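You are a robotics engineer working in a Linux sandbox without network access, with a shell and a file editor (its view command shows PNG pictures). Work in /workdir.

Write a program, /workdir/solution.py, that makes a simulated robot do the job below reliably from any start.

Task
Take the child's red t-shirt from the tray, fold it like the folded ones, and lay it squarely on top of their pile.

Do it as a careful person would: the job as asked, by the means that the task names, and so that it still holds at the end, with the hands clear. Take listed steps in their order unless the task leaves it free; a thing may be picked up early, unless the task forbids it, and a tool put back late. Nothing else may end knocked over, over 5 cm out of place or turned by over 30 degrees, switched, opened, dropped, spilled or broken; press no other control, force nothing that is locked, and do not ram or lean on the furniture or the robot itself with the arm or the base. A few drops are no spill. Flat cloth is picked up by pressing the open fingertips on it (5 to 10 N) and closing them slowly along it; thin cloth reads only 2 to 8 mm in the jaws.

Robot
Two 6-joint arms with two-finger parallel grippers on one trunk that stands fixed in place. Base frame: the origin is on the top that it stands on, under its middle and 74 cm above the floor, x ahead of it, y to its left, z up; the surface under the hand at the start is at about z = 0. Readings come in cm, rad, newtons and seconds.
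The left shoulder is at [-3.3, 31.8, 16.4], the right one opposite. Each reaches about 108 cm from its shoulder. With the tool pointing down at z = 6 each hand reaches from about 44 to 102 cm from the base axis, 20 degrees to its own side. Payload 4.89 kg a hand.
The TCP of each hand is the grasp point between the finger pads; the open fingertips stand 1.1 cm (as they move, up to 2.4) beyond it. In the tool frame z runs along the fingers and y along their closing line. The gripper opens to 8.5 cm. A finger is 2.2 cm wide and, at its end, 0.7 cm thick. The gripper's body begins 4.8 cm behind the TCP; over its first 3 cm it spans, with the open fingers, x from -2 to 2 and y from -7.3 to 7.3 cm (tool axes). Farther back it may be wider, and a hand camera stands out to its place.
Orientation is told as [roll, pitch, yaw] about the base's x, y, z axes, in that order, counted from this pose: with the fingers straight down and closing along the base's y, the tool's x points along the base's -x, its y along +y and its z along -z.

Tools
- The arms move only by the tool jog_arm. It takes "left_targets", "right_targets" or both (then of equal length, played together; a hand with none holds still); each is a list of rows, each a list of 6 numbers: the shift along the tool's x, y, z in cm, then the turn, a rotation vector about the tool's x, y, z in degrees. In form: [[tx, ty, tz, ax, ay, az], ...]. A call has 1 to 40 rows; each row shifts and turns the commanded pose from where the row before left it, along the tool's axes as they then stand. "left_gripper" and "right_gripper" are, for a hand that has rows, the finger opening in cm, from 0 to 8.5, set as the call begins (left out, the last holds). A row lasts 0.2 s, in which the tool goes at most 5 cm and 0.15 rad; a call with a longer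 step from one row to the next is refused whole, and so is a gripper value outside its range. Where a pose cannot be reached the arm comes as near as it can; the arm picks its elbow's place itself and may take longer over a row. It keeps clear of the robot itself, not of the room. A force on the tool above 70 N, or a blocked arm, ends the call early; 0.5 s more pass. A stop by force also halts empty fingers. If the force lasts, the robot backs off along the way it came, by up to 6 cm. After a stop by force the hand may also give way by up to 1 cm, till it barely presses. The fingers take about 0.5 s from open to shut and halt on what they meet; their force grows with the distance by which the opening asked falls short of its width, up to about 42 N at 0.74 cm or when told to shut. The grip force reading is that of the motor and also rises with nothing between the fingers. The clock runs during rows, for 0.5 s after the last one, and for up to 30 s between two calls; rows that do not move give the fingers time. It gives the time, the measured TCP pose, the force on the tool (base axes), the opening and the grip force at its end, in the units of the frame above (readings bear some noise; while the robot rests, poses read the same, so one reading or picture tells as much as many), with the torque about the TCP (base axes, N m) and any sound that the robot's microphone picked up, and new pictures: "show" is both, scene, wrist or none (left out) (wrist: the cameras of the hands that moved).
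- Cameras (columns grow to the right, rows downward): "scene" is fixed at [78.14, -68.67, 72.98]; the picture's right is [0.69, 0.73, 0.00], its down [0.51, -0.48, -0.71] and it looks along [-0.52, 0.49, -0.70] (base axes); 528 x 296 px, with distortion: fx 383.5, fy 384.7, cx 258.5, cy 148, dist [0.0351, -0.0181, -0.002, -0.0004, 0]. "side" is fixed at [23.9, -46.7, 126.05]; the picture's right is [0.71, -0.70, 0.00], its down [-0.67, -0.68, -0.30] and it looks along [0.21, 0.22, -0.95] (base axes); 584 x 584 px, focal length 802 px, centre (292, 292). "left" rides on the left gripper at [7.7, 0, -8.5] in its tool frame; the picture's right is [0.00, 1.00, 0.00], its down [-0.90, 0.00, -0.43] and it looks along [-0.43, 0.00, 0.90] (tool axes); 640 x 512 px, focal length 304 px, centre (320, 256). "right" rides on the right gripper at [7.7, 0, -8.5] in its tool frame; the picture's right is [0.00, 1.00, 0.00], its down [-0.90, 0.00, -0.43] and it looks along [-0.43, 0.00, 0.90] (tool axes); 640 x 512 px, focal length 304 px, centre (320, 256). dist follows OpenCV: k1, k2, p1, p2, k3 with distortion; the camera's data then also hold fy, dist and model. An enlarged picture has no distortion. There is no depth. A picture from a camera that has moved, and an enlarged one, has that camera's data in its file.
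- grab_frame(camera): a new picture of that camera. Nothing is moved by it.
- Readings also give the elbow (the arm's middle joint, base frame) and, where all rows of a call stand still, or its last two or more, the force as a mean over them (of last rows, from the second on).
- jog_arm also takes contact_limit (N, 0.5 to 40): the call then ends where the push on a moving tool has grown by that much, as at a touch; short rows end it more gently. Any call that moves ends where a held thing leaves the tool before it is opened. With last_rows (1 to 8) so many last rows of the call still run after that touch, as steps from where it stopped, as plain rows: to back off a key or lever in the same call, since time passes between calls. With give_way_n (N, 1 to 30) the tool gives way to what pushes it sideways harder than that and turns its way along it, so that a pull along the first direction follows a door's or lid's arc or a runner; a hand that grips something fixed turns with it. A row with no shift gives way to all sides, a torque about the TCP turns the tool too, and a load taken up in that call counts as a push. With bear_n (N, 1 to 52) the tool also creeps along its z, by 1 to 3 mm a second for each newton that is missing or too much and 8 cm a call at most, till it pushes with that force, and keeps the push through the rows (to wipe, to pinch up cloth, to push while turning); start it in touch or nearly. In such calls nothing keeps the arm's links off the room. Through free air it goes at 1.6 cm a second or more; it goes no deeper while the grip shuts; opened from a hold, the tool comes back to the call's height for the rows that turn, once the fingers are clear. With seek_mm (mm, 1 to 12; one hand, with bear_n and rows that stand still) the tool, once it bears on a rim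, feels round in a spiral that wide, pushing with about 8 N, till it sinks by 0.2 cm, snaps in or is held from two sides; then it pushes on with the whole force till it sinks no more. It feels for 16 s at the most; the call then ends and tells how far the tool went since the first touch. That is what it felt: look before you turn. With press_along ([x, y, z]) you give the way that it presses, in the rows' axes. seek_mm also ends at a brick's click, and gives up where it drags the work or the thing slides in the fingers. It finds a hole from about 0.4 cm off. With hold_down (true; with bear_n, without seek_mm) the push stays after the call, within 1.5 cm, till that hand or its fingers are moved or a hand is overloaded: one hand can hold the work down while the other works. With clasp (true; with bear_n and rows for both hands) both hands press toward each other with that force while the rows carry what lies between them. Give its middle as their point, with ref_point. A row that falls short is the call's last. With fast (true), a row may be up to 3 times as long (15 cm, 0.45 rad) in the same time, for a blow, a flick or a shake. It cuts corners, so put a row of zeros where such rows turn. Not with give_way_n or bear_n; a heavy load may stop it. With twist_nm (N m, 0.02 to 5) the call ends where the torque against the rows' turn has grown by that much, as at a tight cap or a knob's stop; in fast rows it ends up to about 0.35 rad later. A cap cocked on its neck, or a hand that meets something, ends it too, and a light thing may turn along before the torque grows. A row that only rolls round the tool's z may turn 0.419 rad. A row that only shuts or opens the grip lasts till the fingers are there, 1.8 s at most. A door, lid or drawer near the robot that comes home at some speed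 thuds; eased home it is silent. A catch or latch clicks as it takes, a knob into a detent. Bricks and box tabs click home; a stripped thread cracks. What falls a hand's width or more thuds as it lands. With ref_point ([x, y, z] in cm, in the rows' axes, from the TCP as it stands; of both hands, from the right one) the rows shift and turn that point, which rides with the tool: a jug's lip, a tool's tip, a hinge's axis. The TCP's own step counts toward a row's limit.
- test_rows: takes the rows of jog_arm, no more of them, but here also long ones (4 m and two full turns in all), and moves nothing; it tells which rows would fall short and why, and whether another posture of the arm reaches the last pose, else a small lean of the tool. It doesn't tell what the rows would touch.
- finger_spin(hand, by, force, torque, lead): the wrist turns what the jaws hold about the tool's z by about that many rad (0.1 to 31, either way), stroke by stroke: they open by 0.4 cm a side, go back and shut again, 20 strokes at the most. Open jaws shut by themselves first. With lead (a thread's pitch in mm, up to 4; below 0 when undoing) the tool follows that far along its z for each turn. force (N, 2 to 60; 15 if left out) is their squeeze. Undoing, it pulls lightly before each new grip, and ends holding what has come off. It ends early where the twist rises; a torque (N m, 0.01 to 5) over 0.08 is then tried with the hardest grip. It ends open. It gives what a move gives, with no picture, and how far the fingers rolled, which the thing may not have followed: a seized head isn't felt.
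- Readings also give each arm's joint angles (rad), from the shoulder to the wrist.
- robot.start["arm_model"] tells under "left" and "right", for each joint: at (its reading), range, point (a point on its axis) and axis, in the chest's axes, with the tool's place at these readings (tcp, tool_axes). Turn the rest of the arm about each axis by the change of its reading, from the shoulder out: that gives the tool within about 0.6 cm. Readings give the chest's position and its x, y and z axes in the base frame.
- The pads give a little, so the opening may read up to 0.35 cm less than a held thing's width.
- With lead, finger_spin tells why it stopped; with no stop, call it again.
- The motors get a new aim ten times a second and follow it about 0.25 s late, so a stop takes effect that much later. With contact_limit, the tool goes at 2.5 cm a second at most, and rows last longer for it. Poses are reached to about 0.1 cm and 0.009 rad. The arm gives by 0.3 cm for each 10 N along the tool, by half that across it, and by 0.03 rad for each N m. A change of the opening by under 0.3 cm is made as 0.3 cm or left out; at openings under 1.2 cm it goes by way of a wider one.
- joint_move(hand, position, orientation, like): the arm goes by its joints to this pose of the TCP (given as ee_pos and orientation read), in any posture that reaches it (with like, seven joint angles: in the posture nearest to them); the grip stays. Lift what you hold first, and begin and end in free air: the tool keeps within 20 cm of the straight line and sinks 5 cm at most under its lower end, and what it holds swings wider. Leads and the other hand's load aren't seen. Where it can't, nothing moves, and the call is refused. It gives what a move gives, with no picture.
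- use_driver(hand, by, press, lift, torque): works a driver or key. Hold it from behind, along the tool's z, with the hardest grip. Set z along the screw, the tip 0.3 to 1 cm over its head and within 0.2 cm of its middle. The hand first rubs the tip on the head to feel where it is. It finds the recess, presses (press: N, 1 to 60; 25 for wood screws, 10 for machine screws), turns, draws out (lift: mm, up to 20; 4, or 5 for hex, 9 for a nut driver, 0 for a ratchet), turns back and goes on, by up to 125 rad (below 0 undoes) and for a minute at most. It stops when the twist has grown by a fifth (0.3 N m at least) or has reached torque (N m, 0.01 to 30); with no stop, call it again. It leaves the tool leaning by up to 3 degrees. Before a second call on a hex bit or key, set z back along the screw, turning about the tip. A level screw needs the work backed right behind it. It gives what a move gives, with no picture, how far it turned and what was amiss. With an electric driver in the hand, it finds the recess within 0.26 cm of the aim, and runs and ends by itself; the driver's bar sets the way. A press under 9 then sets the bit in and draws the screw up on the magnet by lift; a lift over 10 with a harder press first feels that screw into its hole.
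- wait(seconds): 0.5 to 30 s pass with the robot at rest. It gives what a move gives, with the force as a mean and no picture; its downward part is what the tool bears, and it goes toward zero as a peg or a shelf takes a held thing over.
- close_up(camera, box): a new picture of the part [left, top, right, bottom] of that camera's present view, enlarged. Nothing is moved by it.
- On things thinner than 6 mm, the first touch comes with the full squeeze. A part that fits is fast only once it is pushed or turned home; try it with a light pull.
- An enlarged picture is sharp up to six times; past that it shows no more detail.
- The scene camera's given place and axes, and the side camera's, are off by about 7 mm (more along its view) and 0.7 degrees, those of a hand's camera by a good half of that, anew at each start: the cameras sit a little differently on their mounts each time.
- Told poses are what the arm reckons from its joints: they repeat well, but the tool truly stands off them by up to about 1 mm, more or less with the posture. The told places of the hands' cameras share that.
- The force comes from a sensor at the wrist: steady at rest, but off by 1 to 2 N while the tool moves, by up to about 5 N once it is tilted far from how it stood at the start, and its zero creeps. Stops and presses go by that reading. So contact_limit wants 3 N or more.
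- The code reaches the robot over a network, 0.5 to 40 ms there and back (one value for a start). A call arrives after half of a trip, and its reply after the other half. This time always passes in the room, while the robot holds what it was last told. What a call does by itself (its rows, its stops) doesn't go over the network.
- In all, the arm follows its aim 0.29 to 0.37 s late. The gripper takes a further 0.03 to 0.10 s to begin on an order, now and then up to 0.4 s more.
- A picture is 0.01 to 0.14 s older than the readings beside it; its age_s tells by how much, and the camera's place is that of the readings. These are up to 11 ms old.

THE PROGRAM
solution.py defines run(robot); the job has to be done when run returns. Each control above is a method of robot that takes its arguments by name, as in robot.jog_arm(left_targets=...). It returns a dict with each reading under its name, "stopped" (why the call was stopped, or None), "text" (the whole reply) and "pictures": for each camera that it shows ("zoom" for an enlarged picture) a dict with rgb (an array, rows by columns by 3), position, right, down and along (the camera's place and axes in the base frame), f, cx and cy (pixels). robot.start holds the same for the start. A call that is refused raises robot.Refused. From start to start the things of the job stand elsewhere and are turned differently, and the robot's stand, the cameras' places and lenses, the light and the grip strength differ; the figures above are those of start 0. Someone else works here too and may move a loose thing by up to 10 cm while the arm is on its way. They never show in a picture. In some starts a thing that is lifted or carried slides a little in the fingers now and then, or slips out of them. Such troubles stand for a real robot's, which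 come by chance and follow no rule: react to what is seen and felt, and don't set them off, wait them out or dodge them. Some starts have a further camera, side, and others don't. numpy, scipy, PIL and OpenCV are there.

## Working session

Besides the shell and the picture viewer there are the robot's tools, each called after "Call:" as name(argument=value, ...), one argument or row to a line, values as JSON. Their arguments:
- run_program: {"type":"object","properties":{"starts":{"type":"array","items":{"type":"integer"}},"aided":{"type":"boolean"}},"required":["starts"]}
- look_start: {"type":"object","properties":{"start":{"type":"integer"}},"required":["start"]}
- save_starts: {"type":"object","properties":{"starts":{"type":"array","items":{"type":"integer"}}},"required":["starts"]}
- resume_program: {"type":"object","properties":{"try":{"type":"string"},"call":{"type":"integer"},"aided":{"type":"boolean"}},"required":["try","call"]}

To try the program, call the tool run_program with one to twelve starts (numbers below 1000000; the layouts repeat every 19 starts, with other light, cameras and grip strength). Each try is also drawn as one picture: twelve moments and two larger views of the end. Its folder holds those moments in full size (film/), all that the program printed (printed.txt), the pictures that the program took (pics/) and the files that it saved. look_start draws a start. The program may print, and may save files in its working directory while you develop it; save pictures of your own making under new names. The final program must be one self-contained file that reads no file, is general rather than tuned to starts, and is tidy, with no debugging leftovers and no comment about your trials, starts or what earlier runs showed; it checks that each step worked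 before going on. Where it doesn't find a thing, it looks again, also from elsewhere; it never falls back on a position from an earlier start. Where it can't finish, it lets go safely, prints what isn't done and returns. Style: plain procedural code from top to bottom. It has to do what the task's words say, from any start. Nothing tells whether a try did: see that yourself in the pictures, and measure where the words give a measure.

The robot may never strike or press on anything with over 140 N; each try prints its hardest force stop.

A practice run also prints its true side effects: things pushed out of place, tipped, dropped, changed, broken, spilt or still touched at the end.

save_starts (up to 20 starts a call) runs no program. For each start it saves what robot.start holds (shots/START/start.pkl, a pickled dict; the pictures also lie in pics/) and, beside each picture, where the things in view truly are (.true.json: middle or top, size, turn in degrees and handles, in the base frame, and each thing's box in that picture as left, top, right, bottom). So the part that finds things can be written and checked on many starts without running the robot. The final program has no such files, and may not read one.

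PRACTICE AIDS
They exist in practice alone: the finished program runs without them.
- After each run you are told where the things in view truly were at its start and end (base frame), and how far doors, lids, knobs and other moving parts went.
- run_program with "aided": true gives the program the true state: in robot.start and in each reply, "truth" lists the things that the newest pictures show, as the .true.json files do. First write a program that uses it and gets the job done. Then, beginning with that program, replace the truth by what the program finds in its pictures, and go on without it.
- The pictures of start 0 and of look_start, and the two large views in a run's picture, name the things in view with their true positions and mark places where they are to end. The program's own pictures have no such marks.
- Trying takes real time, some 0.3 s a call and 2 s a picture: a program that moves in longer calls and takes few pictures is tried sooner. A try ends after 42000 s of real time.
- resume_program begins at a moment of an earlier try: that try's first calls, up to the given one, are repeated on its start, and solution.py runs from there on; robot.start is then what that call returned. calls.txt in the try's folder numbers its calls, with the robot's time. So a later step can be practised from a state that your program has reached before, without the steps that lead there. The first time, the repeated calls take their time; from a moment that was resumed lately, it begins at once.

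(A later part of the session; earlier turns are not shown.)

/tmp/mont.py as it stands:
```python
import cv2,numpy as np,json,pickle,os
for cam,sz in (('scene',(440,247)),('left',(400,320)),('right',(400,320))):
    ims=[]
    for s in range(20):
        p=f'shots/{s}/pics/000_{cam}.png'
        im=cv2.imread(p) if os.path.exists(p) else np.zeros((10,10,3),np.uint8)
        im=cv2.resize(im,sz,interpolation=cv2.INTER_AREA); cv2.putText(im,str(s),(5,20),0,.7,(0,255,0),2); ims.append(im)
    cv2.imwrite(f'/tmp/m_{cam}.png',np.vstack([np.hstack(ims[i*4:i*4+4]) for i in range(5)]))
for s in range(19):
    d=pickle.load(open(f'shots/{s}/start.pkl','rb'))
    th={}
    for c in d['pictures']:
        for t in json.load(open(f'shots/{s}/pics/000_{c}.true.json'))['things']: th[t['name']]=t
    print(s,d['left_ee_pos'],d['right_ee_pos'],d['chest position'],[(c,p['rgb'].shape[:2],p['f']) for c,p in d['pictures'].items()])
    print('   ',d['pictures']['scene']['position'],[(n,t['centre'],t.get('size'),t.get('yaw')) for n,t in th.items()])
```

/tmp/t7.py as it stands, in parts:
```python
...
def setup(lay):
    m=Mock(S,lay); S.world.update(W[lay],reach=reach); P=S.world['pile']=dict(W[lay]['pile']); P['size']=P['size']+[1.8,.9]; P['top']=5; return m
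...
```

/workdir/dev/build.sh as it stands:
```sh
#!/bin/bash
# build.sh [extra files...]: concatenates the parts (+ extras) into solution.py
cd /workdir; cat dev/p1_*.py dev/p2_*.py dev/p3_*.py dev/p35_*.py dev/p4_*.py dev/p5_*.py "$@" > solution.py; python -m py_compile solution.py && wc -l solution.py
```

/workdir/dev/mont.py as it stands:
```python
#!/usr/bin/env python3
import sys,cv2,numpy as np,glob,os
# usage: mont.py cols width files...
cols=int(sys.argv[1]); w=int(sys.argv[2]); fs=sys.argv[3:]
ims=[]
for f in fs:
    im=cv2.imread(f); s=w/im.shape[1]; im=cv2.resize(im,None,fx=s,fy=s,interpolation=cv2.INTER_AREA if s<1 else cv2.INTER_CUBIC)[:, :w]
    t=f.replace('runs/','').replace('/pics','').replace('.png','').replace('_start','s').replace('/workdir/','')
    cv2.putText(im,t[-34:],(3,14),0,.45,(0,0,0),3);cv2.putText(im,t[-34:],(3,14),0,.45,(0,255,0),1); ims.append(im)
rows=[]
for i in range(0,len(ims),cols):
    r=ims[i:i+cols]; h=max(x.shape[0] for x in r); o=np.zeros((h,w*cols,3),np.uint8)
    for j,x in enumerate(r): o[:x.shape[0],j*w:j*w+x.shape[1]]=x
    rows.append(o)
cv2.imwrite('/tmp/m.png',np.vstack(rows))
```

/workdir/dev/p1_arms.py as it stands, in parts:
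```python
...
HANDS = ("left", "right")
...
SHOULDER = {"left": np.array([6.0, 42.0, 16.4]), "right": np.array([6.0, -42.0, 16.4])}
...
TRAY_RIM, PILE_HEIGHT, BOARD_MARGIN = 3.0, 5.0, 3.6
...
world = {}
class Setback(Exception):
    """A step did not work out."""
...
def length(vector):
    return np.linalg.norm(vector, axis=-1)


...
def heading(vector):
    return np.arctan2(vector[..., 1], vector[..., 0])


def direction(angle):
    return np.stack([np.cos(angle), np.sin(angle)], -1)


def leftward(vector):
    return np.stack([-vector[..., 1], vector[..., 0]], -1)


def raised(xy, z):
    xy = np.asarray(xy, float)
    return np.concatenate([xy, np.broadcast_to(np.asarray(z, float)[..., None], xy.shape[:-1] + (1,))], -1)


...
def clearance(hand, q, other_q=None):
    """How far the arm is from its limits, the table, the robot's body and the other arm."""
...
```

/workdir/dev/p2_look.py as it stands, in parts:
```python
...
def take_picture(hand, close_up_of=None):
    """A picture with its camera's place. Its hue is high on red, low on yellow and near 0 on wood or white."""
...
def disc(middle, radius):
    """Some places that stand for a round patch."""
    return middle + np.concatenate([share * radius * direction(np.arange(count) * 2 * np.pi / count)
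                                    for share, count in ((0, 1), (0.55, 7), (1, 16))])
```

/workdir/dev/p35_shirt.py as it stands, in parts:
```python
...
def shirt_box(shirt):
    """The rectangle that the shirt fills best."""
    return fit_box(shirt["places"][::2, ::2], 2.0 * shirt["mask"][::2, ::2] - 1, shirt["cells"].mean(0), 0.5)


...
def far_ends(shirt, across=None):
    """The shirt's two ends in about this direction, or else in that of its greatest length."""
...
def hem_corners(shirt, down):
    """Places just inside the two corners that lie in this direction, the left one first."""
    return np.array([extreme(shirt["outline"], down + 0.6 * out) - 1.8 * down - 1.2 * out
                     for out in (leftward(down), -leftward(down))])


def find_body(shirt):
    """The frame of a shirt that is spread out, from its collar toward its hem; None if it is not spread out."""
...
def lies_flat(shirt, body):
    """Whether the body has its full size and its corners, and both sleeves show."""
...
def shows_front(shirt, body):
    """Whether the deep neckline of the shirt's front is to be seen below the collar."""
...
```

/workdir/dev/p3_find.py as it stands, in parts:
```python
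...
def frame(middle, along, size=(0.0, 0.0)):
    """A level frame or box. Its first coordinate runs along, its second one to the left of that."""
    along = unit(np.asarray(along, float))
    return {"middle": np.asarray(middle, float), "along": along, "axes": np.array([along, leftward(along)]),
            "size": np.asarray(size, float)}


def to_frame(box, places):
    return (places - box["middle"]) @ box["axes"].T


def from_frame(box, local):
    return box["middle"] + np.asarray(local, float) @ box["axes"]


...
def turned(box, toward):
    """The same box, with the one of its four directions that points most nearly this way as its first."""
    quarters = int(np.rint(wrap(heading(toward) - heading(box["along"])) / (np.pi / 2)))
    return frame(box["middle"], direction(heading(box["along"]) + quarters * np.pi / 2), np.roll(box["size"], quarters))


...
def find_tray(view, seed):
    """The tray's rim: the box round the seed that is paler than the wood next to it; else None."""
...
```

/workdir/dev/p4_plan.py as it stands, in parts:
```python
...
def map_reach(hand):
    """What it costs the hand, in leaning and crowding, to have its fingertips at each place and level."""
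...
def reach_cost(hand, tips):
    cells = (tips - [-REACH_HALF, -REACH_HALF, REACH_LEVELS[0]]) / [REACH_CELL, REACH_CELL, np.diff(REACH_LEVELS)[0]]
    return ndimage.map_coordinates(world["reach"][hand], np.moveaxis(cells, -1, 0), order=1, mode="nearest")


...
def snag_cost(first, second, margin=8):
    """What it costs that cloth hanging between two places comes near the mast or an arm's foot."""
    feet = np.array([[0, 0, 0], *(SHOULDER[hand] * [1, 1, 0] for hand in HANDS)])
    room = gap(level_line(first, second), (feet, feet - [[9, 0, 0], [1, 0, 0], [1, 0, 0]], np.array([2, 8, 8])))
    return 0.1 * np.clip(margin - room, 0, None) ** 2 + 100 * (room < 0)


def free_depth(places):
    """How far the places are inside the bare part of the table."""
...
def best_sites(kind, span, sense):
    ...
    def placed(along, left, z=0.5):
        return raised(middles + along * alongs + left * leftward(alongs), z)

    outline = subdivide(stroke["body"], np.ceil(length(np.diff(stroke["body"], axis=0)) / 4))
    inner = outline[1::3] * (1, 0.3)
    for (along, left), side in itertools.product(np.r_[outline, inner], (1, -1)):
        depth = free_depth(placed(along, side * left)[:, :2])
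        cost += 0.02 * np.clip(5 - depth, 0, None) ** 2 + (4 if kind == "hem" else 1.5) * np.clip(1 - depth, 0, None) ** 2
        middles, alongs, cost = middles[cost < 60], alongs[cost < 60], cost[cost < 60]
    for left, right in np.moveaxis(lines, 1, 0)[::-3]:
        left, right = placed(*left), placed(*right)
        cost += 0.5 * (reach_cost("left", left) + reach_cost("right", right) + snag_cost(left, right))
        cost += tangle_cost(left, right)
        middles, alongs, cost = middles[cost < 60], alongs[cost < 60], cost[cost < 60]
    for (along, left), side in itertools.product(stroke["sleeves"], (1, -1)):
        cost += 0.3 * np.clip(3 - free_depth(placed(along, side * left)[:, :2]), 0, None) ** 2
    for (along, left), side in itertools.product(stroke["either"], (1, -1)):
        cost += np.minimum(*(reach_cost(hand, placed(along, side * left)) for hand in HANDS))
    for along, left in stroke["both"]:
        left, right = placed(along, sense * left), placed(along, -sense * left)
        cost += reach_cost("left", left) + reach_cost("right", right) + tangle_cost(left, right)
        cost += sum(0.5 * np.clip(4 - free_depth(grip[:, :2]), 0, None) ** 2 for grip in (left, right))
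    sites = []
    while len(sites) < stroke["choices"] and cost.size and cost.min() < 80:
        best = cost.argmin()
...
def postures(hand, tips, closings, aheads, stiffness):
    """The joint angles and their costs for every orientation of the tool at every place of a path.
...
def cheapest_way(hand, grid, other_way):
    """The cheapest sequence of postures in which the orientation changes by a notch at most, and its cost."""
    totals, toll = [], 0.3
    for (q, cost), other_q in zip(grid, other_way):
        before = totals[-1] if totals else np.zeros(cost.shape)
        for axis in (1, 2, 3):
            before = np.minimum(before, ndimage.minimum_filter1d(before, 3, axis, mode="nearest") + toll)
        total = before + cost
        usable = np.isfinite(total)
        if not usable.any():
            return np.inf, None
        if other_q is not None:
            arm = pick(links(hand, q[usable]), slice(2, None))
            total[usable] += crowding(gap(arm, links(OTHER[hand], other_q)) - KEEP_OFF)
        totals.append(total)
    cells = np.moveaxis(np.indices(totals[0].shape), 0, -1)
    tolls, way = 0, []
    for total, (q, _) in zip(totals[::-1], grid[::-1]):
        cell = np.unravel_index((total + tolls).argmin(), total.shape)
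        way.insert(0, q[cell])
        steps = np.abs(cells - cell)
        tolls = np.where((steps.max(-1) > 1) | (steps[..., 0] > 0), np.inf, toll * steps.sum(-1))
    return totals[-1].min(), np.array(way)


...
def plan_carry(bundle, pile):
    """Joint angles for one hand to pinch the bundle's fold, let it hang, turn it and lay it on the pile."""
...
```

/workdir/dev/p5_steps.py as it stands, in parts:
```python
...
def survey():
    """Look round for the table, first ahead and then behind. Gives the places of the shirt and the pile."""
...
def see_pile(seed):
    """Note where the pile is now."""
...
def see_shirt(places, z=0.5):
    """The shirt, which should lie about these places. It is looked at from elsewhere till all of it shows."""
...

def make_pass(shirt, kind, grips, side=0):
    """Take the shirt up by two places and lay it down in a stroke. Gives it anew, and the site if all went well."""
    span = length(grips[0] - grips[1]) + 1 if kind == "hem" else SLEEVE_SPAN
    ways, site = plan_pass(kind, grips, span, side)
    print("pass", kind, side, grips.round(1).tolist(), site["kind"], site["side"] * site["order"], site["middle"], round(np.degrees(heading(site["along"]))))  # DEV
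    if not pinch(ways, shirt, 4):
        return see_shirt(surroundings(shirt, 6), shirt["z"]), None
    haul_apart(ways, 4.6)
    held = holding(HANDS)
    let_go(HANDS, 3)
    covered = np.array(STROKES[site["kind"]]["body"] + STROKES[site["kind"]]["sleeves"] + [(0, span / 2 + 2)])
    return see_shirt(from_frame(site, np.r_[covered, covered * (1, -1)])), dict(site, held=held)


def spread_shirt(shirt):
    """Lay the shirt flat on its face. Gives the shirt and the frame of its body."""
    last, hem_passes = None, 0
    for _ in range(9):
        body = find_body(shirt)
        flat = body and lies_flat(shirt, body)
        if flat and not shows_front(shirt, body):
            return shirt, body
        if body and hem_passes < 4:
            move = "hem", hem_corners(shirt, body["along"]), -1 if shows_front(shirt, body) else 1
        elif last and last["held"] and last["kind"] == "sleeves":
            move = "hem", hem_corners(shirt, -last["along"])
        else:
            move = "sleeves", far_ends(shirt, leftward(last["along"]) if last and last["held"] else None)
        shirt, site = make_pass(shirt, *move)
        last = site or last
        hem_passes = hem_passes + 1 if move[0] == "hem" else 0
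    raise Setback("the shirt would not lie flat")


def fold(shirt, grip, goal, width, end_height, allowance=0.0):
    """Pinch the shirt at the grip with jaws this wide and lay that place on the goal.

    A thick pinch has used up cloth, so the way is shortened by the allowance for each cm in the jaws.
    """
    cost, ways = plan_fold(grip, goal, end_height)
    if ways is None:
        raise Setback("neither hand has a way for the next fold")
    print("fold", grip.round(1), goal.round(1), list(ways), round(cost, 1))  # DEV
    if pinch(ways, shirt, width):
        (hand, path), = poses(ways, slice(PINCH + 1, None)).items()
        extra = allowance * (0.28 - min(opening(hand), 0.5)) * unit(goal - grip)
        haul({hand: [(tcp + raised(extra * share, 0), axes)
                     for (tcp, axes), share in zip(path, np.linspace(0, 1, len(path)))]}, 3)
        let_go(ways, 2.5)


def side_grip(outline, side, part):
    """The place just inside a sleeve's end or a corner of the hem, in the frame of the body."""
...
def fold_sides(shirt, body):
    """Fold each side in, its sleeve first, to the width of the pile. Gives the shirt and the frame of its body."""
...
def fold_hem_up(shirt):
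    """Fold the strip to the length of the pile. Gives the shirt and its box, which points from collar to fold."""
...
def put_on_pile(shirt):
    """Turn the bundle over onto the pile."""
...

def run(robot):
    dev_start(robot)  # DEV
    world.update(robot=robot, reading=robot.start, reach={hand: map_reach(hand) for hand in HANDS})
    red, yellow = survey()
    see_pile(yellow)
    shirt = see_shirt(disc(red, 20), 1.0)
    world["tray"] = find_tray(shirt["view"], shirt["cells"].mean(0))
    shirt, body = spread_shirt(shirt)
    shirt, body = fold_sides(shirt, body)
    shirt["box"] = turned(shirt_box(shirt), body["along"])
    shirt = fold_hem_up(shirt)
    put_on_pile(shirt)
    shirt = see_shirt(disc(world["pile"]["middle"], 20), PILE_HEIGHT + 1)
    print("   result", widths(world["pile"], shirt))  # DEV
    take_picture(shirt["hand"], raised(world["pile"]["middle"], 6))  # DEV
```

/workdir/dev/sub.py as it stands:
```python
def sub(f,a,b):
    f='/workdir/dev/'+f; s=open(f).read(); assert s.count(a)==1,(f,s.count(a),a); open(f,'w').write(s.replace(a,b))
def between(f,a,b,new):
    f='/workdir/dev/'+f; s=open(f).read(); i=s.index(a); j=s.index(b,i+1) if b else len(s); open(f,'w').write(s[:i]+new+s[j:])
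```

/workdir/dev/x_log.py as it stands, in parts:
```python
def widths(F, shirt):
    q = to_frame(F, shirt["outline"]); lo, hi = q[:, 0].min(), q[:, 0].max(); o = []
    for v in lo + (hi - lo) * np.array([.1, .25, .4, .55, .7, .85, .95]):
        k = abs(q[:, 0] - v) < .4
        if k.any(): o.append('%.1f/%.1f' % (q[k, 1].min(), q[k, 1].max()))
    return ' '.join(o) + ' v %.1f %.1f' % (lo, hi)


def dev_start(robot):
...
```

```bash
cd /workdir/dev; PYTHONPATH=/workdir/dev python /tmp/e1.py && grep -n "2.7) &" p4_plan.py; cd /workdir; dev/build.sh dev/x_log.py; cd /tmp; export OMP_NUM_THREADS=1; (timeout 550 python t6.py 5 18 15 8 1 0 > /tmp/a.txt 2>&1 &) ; timeout 550 python t6.py 2 3 7 13 16 6; sleep 5; cat /tmp/a.txt
```

```text
129:        usable = (cost < 30) & (np.abs(q[..., 5]) < 2.7) & np.isfinite(q).all(-1)
1243 solution.py
2 | relay -1 [-32.  16.] -105 | sleeves -1 [-44.  26.] 125 | hem 1 [-24.   8.] -40 | 1.1 1.1 4.6 5.5 2.9 2.4; | 42
3 | relay -1 [-32.  16.] -105 | sleeves -1 [-42.  26.] 125 | hem 1 [-16.  14.] -20 |  1.1  1.1 10.6 37.3  1.1  8.5; | 54
7 | relay -1 [-34.  16.] -105 | sleeves -1 [-52.  34.] 135 | hem 1 [-10.  12.] -10 |  1.1  1.1 16.7 66.5  1.1  3.5; | 51
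13 | relay -1 [-34.  16.] -105 | sleeves -1 [-52.  36.] 135 | hem 1 [-10.  12.] -10 |  1.1  1.1 16.7 66.5  1.1  7.5; | 50
16 | relay -1 [-34.  16.] -105 | sleeves -1 [-52.  26.] 135 | hem 1 [-16.   4.] -25 |  1.1  1.1  5.5 20.5  5.7  inf; | 48
6 | relay -1 [-34.  14.] -100 | sleeves -1 [-52.  26.] 145 | hem 1 [-14.   8.] -15 |  1.1  1.1  6.5 27.5  3.   0.6; | 38
5 | sleeves 1 [ 50. -22.] -45 | hem -1 [  6. -12.] 155 | 22.2  3.1 13.2  5.3  7.3  0.5; | 40
18 | sleeves 1 [ 20. -32.] -105 | hem 1 [ 36. -42.] -60 |  1.1  3.6  4.  36.1  1.1  1.3; | 21
15 | sleeves 1 [ 54. -18.] -5 | hem -1 [16. -6.] 160 | 1.1 1.1 1.1 1.1 1.2 0. ; | 16
8 | sleeves 1 [ 50. -20.] -45 | hem -1 [ 26. -26.] -130 | 1.1 1.1 1.1 1.1 2.  0.6; | 17
1 | sleeves 1 [ 44. -10.] -25 | hem -1 [18. 20.] 110 | 1.4 1.1 1.1 1.6 1.1 0. ; | 26
0 | sleeves 1 [50. 14.] 70 | hem -1 [22. -8.] -165 | 1.1 1.1 1.1 1.1 1.1 0. ; | 16
```

```bash
cd /workdir; python dev/mont.py 4 330 /tmp/site{02,03,07,13,16,06,05,18,15,08,01,00}.png
```

```text
(no output)
```

View /tmp/m.png

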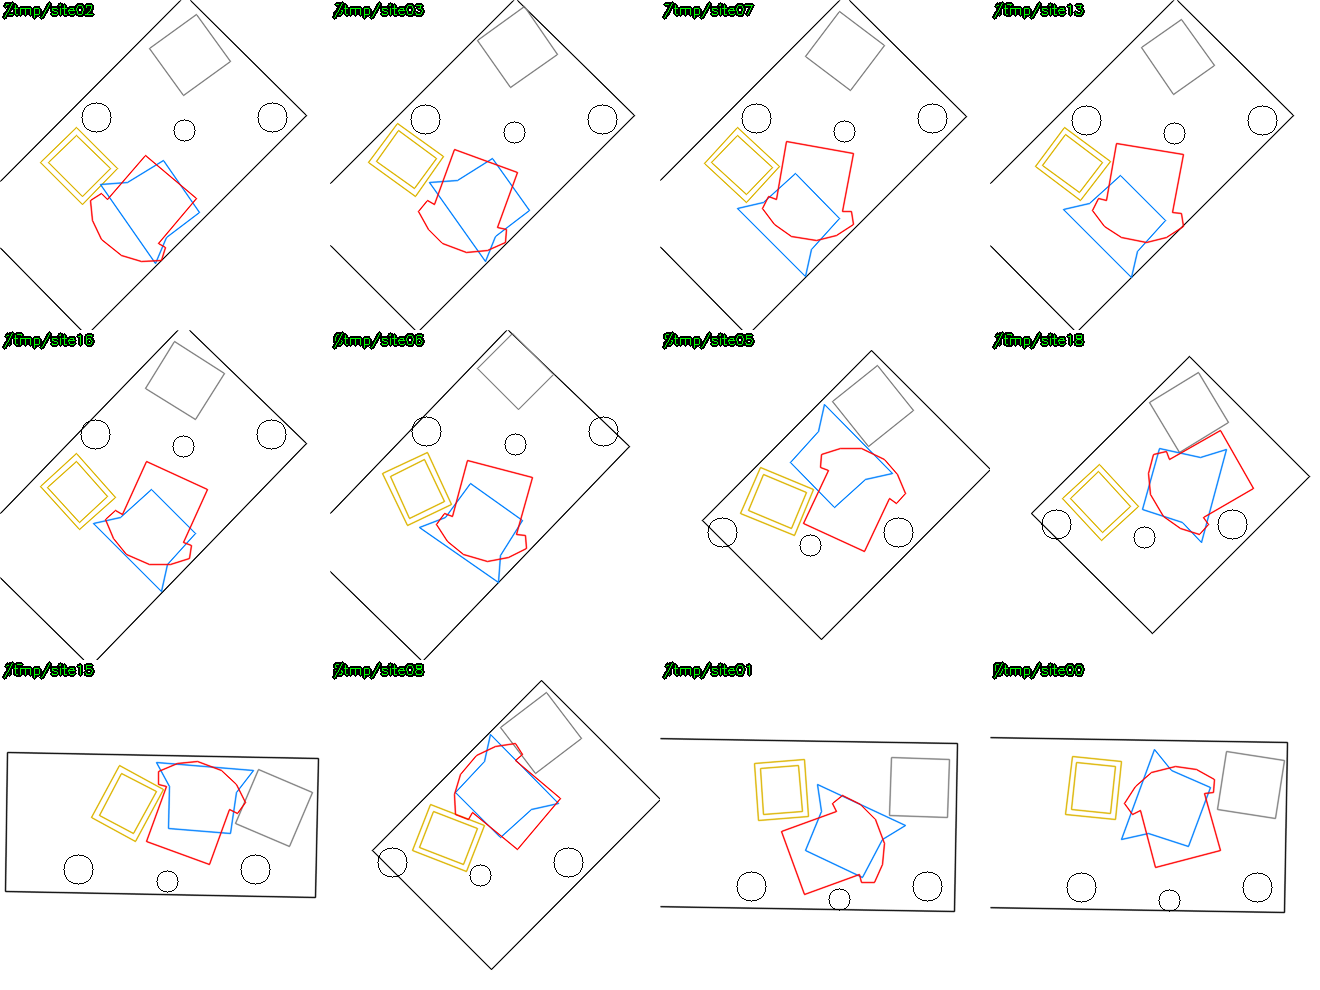

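```bash
cd /tmp; cat > t8.py <<'EOF'
from t7 import *
import itertools
np.set_printoptions(precision=2,suppress=True,linewidth=150)
real=S.plan
def plan(paths):
    (hand,path),=paths.items()
    grid=list(S.postures(hand,*path))
    c,w=S.cheapest_way(hand,grid,itertools.repeat(S.PARKED))
    if w is None: print('   ',hand,'none',[i for i,(q,c) in enumerate(grid) if not np.isfinite(c).any()],len(grid))
    else:
        d=np.abs(np.diff(w,axis=0)); i=d.max(1).argmax()
        print('   ',hand,round(c,1),'clear',S.clearance(hand,w,S.PARKED).min().round(1),'jump',i,len(w),w[i],w[i+1], 'spin',w[:,5].min().round(2),w[:,5].max().round(2))
    return real(paths)
S.plan=plan
for lay,site in [(16,(-16,4,-25)),(16,(-24,10,-40)),(3,(-24,10,-40)),(7,(-24,10,-40)),(13,(-24,10,-40))]:
    setup(lay); F=S.frame(site[:2],S.direction(np.radians(site[2]))); P=S.world['pile']
    print(lay,site,P['middle'],np.degrees(S.heading(P['along'])))
    print(S.plan_carry(S.frame(S.from_frame(F,(-30,0)),F['along'],(24,18)),P)[0])
EOF
OMP_NUM_THREADS=1 python t8.py
```

```text
16 (-16, 4, -25) [-21.55  50.4 ] 42.0
    left 4.8 clear 1.2 jump 28 30 [ 2.92 -0.44  2.49  1.97  1.53 -1.06] [-2.82 -0.26  2.54  2.22  2.   -0.46] spin -1.25 0.51
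    left 12.0 clear 1.2 jump 40 42 [ 2.92 -0.44  2.49  1.97  1.53 -1.06] [-2.82 -0.26  2.54  2.22  2.   -0.46] spin -2.66 2.7
inf
16 (-24, 10, -40) [-21.55  50.4 ] 42.0
    left 4.8 clear 1.2 jump 27 29 [ 2.92 -0.44  2.49  1.97  1.53 -1.06] [-2.82 -0.26  2.54  2.22  2.   -0.46] spin -1.25 0.49
    left 12.7 clear 1.2 jump 41 43 [ 2.92 -0.44  2.49  1.97  1.53 -1.06] [-2.82 -0.26  2.54  2.22  2.   -0.46] spin -2.69 2.68
inf
3 (-24, 10, -40) [-12.99  51.28] 54.0
    left 4.8 clear 1.1 jump 26 28 [ 2.83 -0.83  2.62  1.71  1.52 -0.94] [-2.74 -0.66  2.73  2.15  1.91 -0.25] spin -1.25 0.49
    left 13.0 clear 1.1 jump 42 44 [ 2.83 -0.83  2.62  1.71  1.52 -0.94] [-2.74 -0.66  2.73  2.15  1.91 -0.25] spin -2.62 2.65
inf
7 (-24, 10, -40) [-15.9  48.7] 47.0
    left 2.7 clear 3.0 jump 27 29 [ 2.77 -0.7   2.59  1.8   1.53 -1.13] [-2.82 -0.43  2.62  2.09  1.99 -0.36] spin -1.32 0.49
    left 10.6 clear 3.0 jump 42 44 [ 2.77 -0.7   2.59  1.8   1.53 -1.13] [-2.82 -0.43  2.62  2.09  1.99 -0.36] spin -2.65 2.69
inf
13 (-24, 10, -40) [-14.69  48.36] 53.0
    left 3.8 clear 1.5 jump 26 28 [ 2.71 -0.78  2.6   1.75  1.53 -1.08] [-2.83 -0.44  2.61  2.03  1.98 -0.26] spin -1.31 0.49
    left 11.9 clear 1.5 jump 42 44 [ 2.71 -0.78  2.6   1.75  1.53 -1.08] [-2.83 -0.44  2.61  2.03  1.98 -0.26] spin -2.65 2.69
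inf
```

```bash
cd /workdir/dev; cat > /tmp/e1.py <<'EOF'
from sub import *
sub('p4_plan.py','''    totals, toll = [], 0.3
    for (q, cost), other_q in zip(grid, other_way):
''','''    totals, toll = [], 0.3
    pan_side = np.sign(np.nansum([q[..., 0].flat[cost.argmin()] for q, cost in grid]))
    for (q, cost), other_q in zip(grid, other_way):
''')
sub('p4_plan.py','''        total = before + cost
''','''        total = np.where(pan_side * q[..., 0] > -2.4, before + cost, np.inf)
''')
sub('p4_plan.py','''    """The cheapest sequence of postures in which the orientation changes by a notch at most, and its cost."""''','''    """The cheapest sequence of postures in which the orientation changes by a notch at most, and its cost.

    The shoulder cannot turn through straight behind, so all postures keep to one side of that.
    """''')
EOF
PYTHONPATH=. python /tmp/e1.py; cd ..; dev/build.sh dev/x_log.py; cd /tmp; OMP_NUM_THREADS=1 python t8.py
```

```text
1247 solution.py
16 (-16, 4, -25) [-21.55  50.4 ] 42.0
    left 5.2 clear 3.1 jump 28 30 [ 2.81 -0.29  2.38  1.76  1.43 -1.19] [ 2.66 -0.64  2.67  1.92  1.27 -1.31] spin -1.31 0.51
    left 12.4 clear 3.1 jump 25 42 [ 2.19 -0.16  1.92  1.44  0.84  2.68] [ 2.4  -0.45  2.22  2.22  1.19 -2.66] spin -2.66 2.7
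5.25
16 (-24, 10, -40) [-21.55  50.4 ] 42.0
    left 5.2 clear 3.1 jump 27 29 [ 2.81 -0.29  2.38  1.76  1.43 -1.19] [ 2.66 -0.64  2.67  1.92  1.27 -1.31] spin -1.31 0.49
    left 13.1 clear 3.1 jump 24 43 [ 2.33 -0.11  1.88  1.44  0.84  2.68] [ 2.51 -0.39  2.19  2.22  1.17 -2.69] spin -2.69 2.68
5.25
3 (-24, 10, -40) [-12.99  51.28] 54.0
    left 11.2 clear 0.9 jump 25 28 [ 2.71 -0.78  2.52  1.63  1.51 -1.06] [ 2.9  -0.41  2.45  1.6   1.55 -0.92] spin -1.25 0.49
    left 18.2 clear 0.1 jump 7 44 [ 2.65  0.19  1.87  2.06  1.57 -2.5 ] [ 2.71  0.2   1.75  1.95  1.57 -2.7 ] spin -2.7 2.23
11.206086683219176
7 (-24, 10, -40) [-15.9  48.7] 47.0
    left 3.5 clear 1.3 jump 20 29 [ 2.6  -0.38  1.95  1.58  1.57 -1.13] [ 2.57 -0.44  1.99  1.55  1.57 -1.32] spin -1.32 0.49
    left 11.3 clear 1.3 jump 25 44 [ 2.21 -0.24  1.99  1.43  0.84  2.69] [ 2.42 -0.53  2.26  2.17  1.19 -2.65] spin -2.65 2.69
3.496927911145003
13 (-24, 10, -40) [-14.69  48.36] 53.0
    left 7.5 clear 0.1 jump 19 28 [ 2.53 -0.42  1.98  1.56  1.57 -1.08] [ 2.48 -0.5   2.02  1.52  1.57 -1.31] spin -1.31 0.49
    left 15.6 clear 0.1 jump 28 44 [ 2.07 -0.39  2.08  1.35  0.85  2.65] [ 2.31 -0.7   2.32  2.07  1.19 -2.65] spin -2.65 2.69
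7.50104214780246
```

```bash
cd /workdir/dev; cat > /tmp/e1.py <<'EOF'
from sub import *
sub('p4_plan.py','np.abs(q[..., 5]) < 2.7','np.abs(q[..., 5]) < 2.6')
sub('p4_plan.py','''        cost += 0.3 * np.clip(3 - free_depth(placed(along, side * left)[:, :2]), 0, None) ** 2
''','''        cost += 0.5 * np.clip(3 - free_depth(placed(along, side * left)[:, :2]), 0, None) ** 2
''')
sub('p4_plan.py','''        cost += 0.5 * (reach_cost("left", left) + reach_cost("right", right) + snag_cost(left, right))
''','''        cost += 0.3 * (reach_cost("left", left) + reach_cost("right", right)) + 0.5 * snag_cost(left, right)
''')
between('p5_steps.py','def spread_shirt','def fold(','''def spread_shirt(shirt):
    """Lay the shirt flat on its face. Gives the shirt and the frame of its body.

    Hanging by its sleeves shakes it out and settles which face is up; a stroke by the hem then smooths it.
    """
    last, side, hem_passes = None, 1, 0
    for _ in range(10):
        body = find_body(shirt)
        if body and lies_flat(shirt, body):
            if not shows_front(shirt, body):
                return shirt, body
            outline = to_frame(body, shirt["outline"])
            kind, side = "sleeves", -1
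            grips = from_frame(body, [side_grip(outline, -1, "sleeve"), side_grip(outline, 1, "sleeve")])
        elif last and last["kind"] == "relay":
            kind, grips = "sleeves", far_ends(shirt, last["side"] * leftward(last["along"]))
        elif last and last["kind"] == "sleeves" or body and hem_passes < 3:
            kind, side = "hem", 1
            grips = hem_corners(shirt, -last["along"] if last and last["kind"] == "sleeves" else body["along"])
        else:
            kind, side = "sleeves", 1
            grips = np.array(sorted(far_ends(shirt), key=lambda end: length(end - SHOULDER["left"][:2])))
        shirt, site = make_pass(shirt, kind, grips, side)
        if site:
            last = site if site["held"] else None
            hem_passes = hem_passes + 1 if kind == "hem" else 0
    raise Setback("the shirt would not lie flat")


''')
sub('p5_steps.py','def make_pass(shirt, kind, grips, side=0):','def make_pass(shirt, kind, grips, side):')
sub('p5_steps.py','''Gives it anew, and the site if all went well.''','''Gives it anew, and the site if it was moved.''')
between('p5_steps.py','def run(robot):',None,'''def do_job():
    red, yellow = survey()
    see_pile(yellow)
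    shirt = see_shirt(disc(red, 20), 1.0)
    world["tray"] = find_tray(shirt["view"], shirt["cells"].mean(0))
    shirt, body = spread_shirt(shirt)
    shirt, body = fold_sides(shirt, body)
    shirt["box"] = turned(shirt_box(shirt), body["along"])
    shirt = fold_hem_up(shirt)
    put_on_pile(shirt)
    shirt = see_shirt(disc(world["pile"]["middle"], 20), PILE_HEIGHT + 1)
    print("   result", widths(world["pile"], shirt))  # DEV
    take_picture(shirt["hand"], raised(world["pile"]["middle"], 6))  # DEV


def run(robot):
    dev_start(robot)  # DEV
    world.update(robot=robot, reading=robot.start, reach={hand: map_reach(hand) for hand in HANDS})
    try:
        do_job()
    except (Setback, robot.Refused) as setback:
        print(f"The shirt is not folded on the pile: {setback}.")
''')
EOF
PYTHONPATH=. python /tmp/e1.py; cd ..; dev/build.sh dev/x_log.py; cd /tmp; export OMP_NUM_THREADS=1; (timeout 550 python t6.py 5 18 15 8 1 0 > /tmp/a.txt 2>&1 &) ; timeout 550 python t6.py 2 3 7 13 16 6; sleep 5; cat /tmp/a.txt; cd /workdir; python dev/mont.py 4 330 /tmp/site{02,03,07,13,16,06,05,18,15,08,01,00}.png
```

```text
1263 solution.py
2 | relay -1 [-32.  14.] -100 | sleeves -1 [-54.  36.] 135 | hem 1 [-16.   4.] -35 |  1.1  1.1  5.5 21.4  3.2  2.4; | 26
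3 | relay -1 [-32.  14.] -100 | sleeves -1 [-42.  26.] 125 | hem 1 [-16.   4.] -40 |  1.1  1.1  5.5 23.8  3.  11.2; | 44
7 | relay -1 [-32.  14.] -100 | sleeves -1 [-54.  36.] 140 | hem 1 [-16.   6.] -30 |  1.1  1.1  5.8 27.3  2.5  3.5; | 44
13 | relay -1 [-32.  14.] -100 | sleeves -1 [-52.  38.] 135 | hem 1 [-22.  12.] -35 |  3.2  1.1  4.8 10.5  1.5  7.5; | 45
16 | relay -1 [-32.  14.] -100 | sleeves -1 [-52.  26.] 135 | hem 1 [-16.   4.] -25 |  1.1  1.1  5.5 20.5  5.7  5.2; | 34
6 | relay -1 [-36.  14.] -105 | sleeves -1 [-56.  32.] 135 | hem 1 [-14.   8.] -15 |  1.1  1.1  6.5 27.5  3.   0.6; | 32
5 | sleeves 1 [ 50. -22.] -45 | hem -1 [  6. -12.] 155 | 22.2  3.1 13.2  5.3  7.3  0.5; | 38
18 | sleeves 1 [ 42. -22.] 30 | None | None | 116
15 | sleeves 1 [ 54. -18.] -5 | hem -1 [16. -6.] 160 | 1.1 1.1 1.1 1.1 1.2 0. ; | 15
8 | sleeves 1 [ 50. -20.] -45 | hem -1 [ 26. -24.] -135 | 1.1 1.1 1.1 1.1 1.2 0.6; | 41
1 | sleeves 1 [ 42. -10.] -20 | hem -1 [18. 20.] 110 | 1.4 1.1 1.1 1.6 1.1 0. ; | 18
0 | sleeves 1 [50. 14.] 70 | hem -1 [22. -8.] -165 | 1.1 1.1 1.1 1.1 1.1 0. ; | 15
```

View /tmp/m.png

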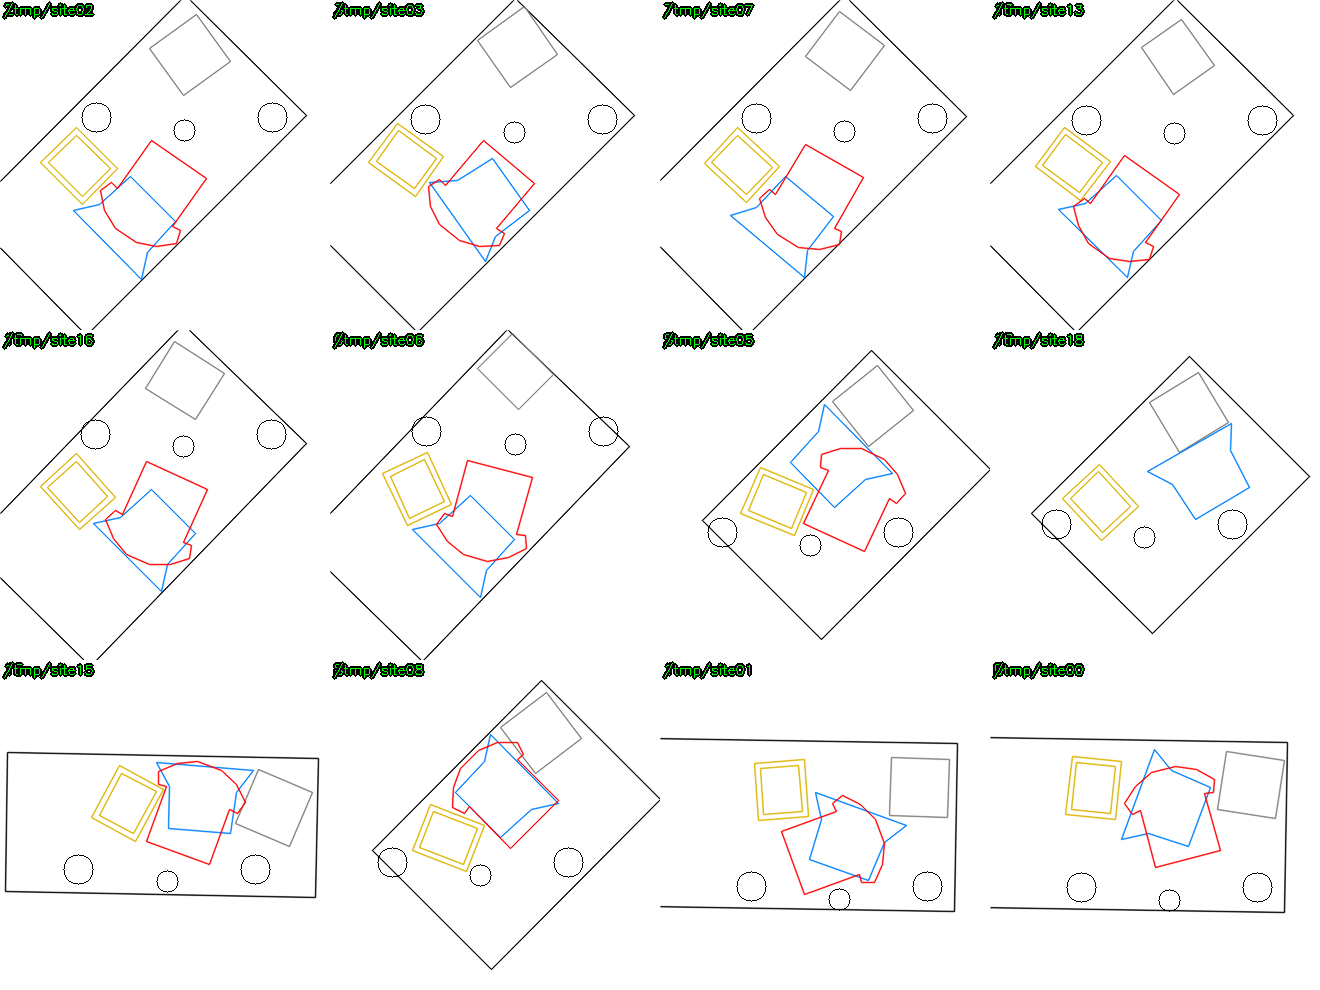

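Call:
run_program(
  starts=[418,420,423,424,427,433],
)

```text
start 418: the program ran to its end; ended at 236 s after 116 calls; force stops 0; side effects: none; picture: runs/018_start418/film.png
truly, at the start (base frame, cm): small red t-shirt middle [54.9, -38.4, 3.9], its own corners (two of the hem, then the upper outer ends) [[59.6, -38.5, 0.7], [55.6, -37.2, 0.5], [51.5, -30.5, 0.5], [55.4, -48.7, 0.5]], the middle of its top edge [49.5, -38.9, 1.1], 20% lying open; wash tray middle [54.5, -38.9, 1.6], turned 81.0 degrees
truly, at the end (base frame, cm): small red t-shirt middle [51.4, 36.6, 6.7], its own corners (two of the hem, then the upper outer ends) [[42.9, 35.4, 5.9], [44.0, 45.1, 4.3], [57.4, 36.3, 6.6], [50.1, 32.5, 6.3]], the middle of its top edge [40.3, 40.1, 3.7], 26% lying open; folded t-shirt middle [53.0, 36.0, 3.9], turned 82.0 degrees; folded t-shirt middle [53.3, 37.5, 1.8], turned 80.0 degrees; linen board middle [53.2, 36.5, 0.4], turned 81.0 degrees
truly, parts that move: green gift box front wall turns from 90 (shut) to 0 (open) degrees: 0 at the start, 0 to 0 on the way, 0 at the end

start 420: the program ran to its end; ended at 395 s after 69 calls; force stops 0; side effects: none; picture: runs/018_start420/film.png
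truly, at the start (base frame, cm): small red t-shirt middle [35.9, -2.0, 3.9], its own corners (two of the hem, then the upper outer ends) [[39.2, 1.2, 0.7], [35.5, -0.7, 0.5], [27.9, 1.0, 0.5], [43.6, -9.0, 0.5]], the middle of its top edge [32.4, -6.4, 1.1], 21% lying open; wash tray middle [36.0, -2.8, 1.6], turned 127.0 degrees
truly, at the end (base frame, cm): small red t-shirt middle [35.9, -2.0, 3.9], its own corners (two of the hem, then the upper outer ends) [[39.2, 1.2, 0.7], [35.5, -0.7, 0.5], [27.9, 1.0, 0.5], [43.6, -9.0, 0.5]], the middle of its top edge [32.4, -6.4, 1.1], 21% lying open; wash tray middle [36.0, -2.8, 1.6], turned 127.0 degrees
The shirt is not where it was.
The shirt is not where it was.
The shirt is not where it was.
The shirt is not where it was.
The shirt is not where it was.
The shirt is not where it was.
The shirt is not where it was.
The shirt is not where it was.
The shirt is not where it was.
The shirt is not where it was.
The shirt is not folded on the pile: the shirt would not lie flat.

start 423: the program ran to its end; ended at 300 s after 124 calls; force stops 0; side effects: none; picture: runs/018_start423/film.png
truly, at the start (base frame, cm): small red t-shirt middle [66.8, -28.7, 3.9], its own corners (two of the hem, then the upper outer ends) [[69.9, -25.3, 0.7], [66.4, -27.4, 0.5], [58.6, -26.2, 0.5], [74.9, -35.2, 0.5]], the middle of its top edge [63.7, -33.2, 1.1], 21% lying open; wash tray middle [66.9, -29.4, 1.6], turned 130.0 degrees
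truly, at the end (base frame, cm): small red t-shirt middle [20.1, 13.5, 6.8], its own corners (two of the hem, then the upper outer ends) [[18.2, 6.4, 5.6], [27.9, 22.5, 5.7], [7.0, 9.3, 0.9], [24.4, 12.7, 7.2]], the middle of its top edge [17.0, 3.9, 2.7], 24% lying open; folded t-shirt middle [21.0, 15.4, 3.9], turned 155.0 degrees; folded t-shirt middle [20.4, 15.7, 1.8], turned 153.0 degrees; linen board middle [20.6, 15.7, 0.4], turned 154.0 degrees

start 424: the program ran to its end; ended at 353 s after 138 calls; force stops 0; side effects: none; picture: runs/018_start424/film.png
truly, at the start (base frame, cm): small red t-shirt middle [35.6, -1.0, 3.9], its own corners (two of the hem, then the upper outer ends) [[38.4, 2.6, 0.7], [35.0, 0.2, 0.5], [27.2, 0.9, 0.5], [44.1, -6.9, 0.5]], the middle of its top edge [32.7, -5.8, 1.1], 20% lying open; wash tray middle [35.7, -1.8, 1.6], turned 135.0 degrees
truly, at the end (base frame, cm): small red t-shirt middle [-23.2, 45.4, 7.0], its own corners (two of the hem, then the upper outer ends) [[-28.2, 41.4, 5.7], [-24.3, 44.3, 6.5], [-22.4, 46.1, 7.0], [-23.4, 41.6, 6.8]], the middle of its top edge [-33.5, 38.3, 2.4], 22% lying open; folded t-shirt middle [-21.8, 46.9, 3.9], turned 114.0 degrees; folded t-shirt middle [-21.7, 47.5, 1.8], turned 111.0 degrees; linen board middle [-21.9, 47.4, 0.4], turned 113.0 degrees

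start 427: the program ran to its end; ended at 255 s after 115 calls; force stops 0; side effects: none; picture: runs/018_start427/film.png
truly, at the start (base frame, cm): small red t-shirt middle [50.1, -37.6, 3.9], its own corners (two of the hem, then the upper outer ends) [[54.7, -36.5, 0.7], [50.5, -36.3, 0.5], [44.7, -31.0, 0.5], [53.4, -47.5, 0.5]], the middle of its top edge [45.0, -39.7, 1.1], 20% lying open; wash tray middle [49.8, -38.3, 1.6], turned 97.0 degrees
truly, at the end (base frame, cm): small red t-shirt middle [53.2, 35.1, 6.9], its own corners (two of the hem, then the upper outer ends) [[47.2, 30.4, 5.8], [44.3, 37.8, 5.5], [55.7, 36.5, 5.4], [52.8, 34.2, 6.8]], the middle of its top edge [41.5, 32.6, 5.2], 23% lying open; folded t-shirt middle [51.5, 35.0, 3.9], turned 93.0 degrees; folded t-shirt middle [51.4, 35.7, 1.8], turned 91.0 degrees; linen board middle [51.6, 35.5, 0.4], turned 92.0 degrees

start 433: the program ran to its end; ended at 48 s after 9 calls; force stops 0; side effects: none; picture: runs/018_start433/film.png
truly, at the start (base frame, cm): small red t-shirt middle [36.0, -50.9, 3.9], its own corners (two of the hem, then the upper outer ends) [[40.5, -52.1, 0.7], [36.9, -49.9, 0.5], [34.6, -42.4, 0.5], [33.9, -61.0, 0.5]], the middle of its top edge [30.5, -50.1, 1.1], 20% lying open; wash tray middle [35.4, -51.3, 1.6], turned 67.0 degrees; folded t-shirt middle [36.7, 18.6, 3.9], turned 60.0 degrees; folded t-shirt middle [37.4, 18.8, 1.8], turned 58.0 degrees; linen board middle [37.0, 18.9, 0.4], turned 59.0 degrees
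truly, at the end (base frame, cm): small red t-shirt middle [36.0, -50.9, 3.9], its own corners (two of the hem, then the upper outer ends) [[40.5, -52.1, 0.7], [36.9, -49.9, 0.5], [34.6, -42.4, 0.5], [33.9, -61.0, 0.5]], the middle of its top edge [30.5, -50.1, 1.1], 20% lying open; folded t-shirt middle [36.7, 18.6, 3.9], turned 60.0 degrees; folded t-shirt middle [37.4, 18.8, 1.8], turned 58.0 degrees; linen board middle [37.0, 18.9, 0.4], turned 59.0 degrees
The shirt is not folded on the pile: the left arm has no clear way.
```

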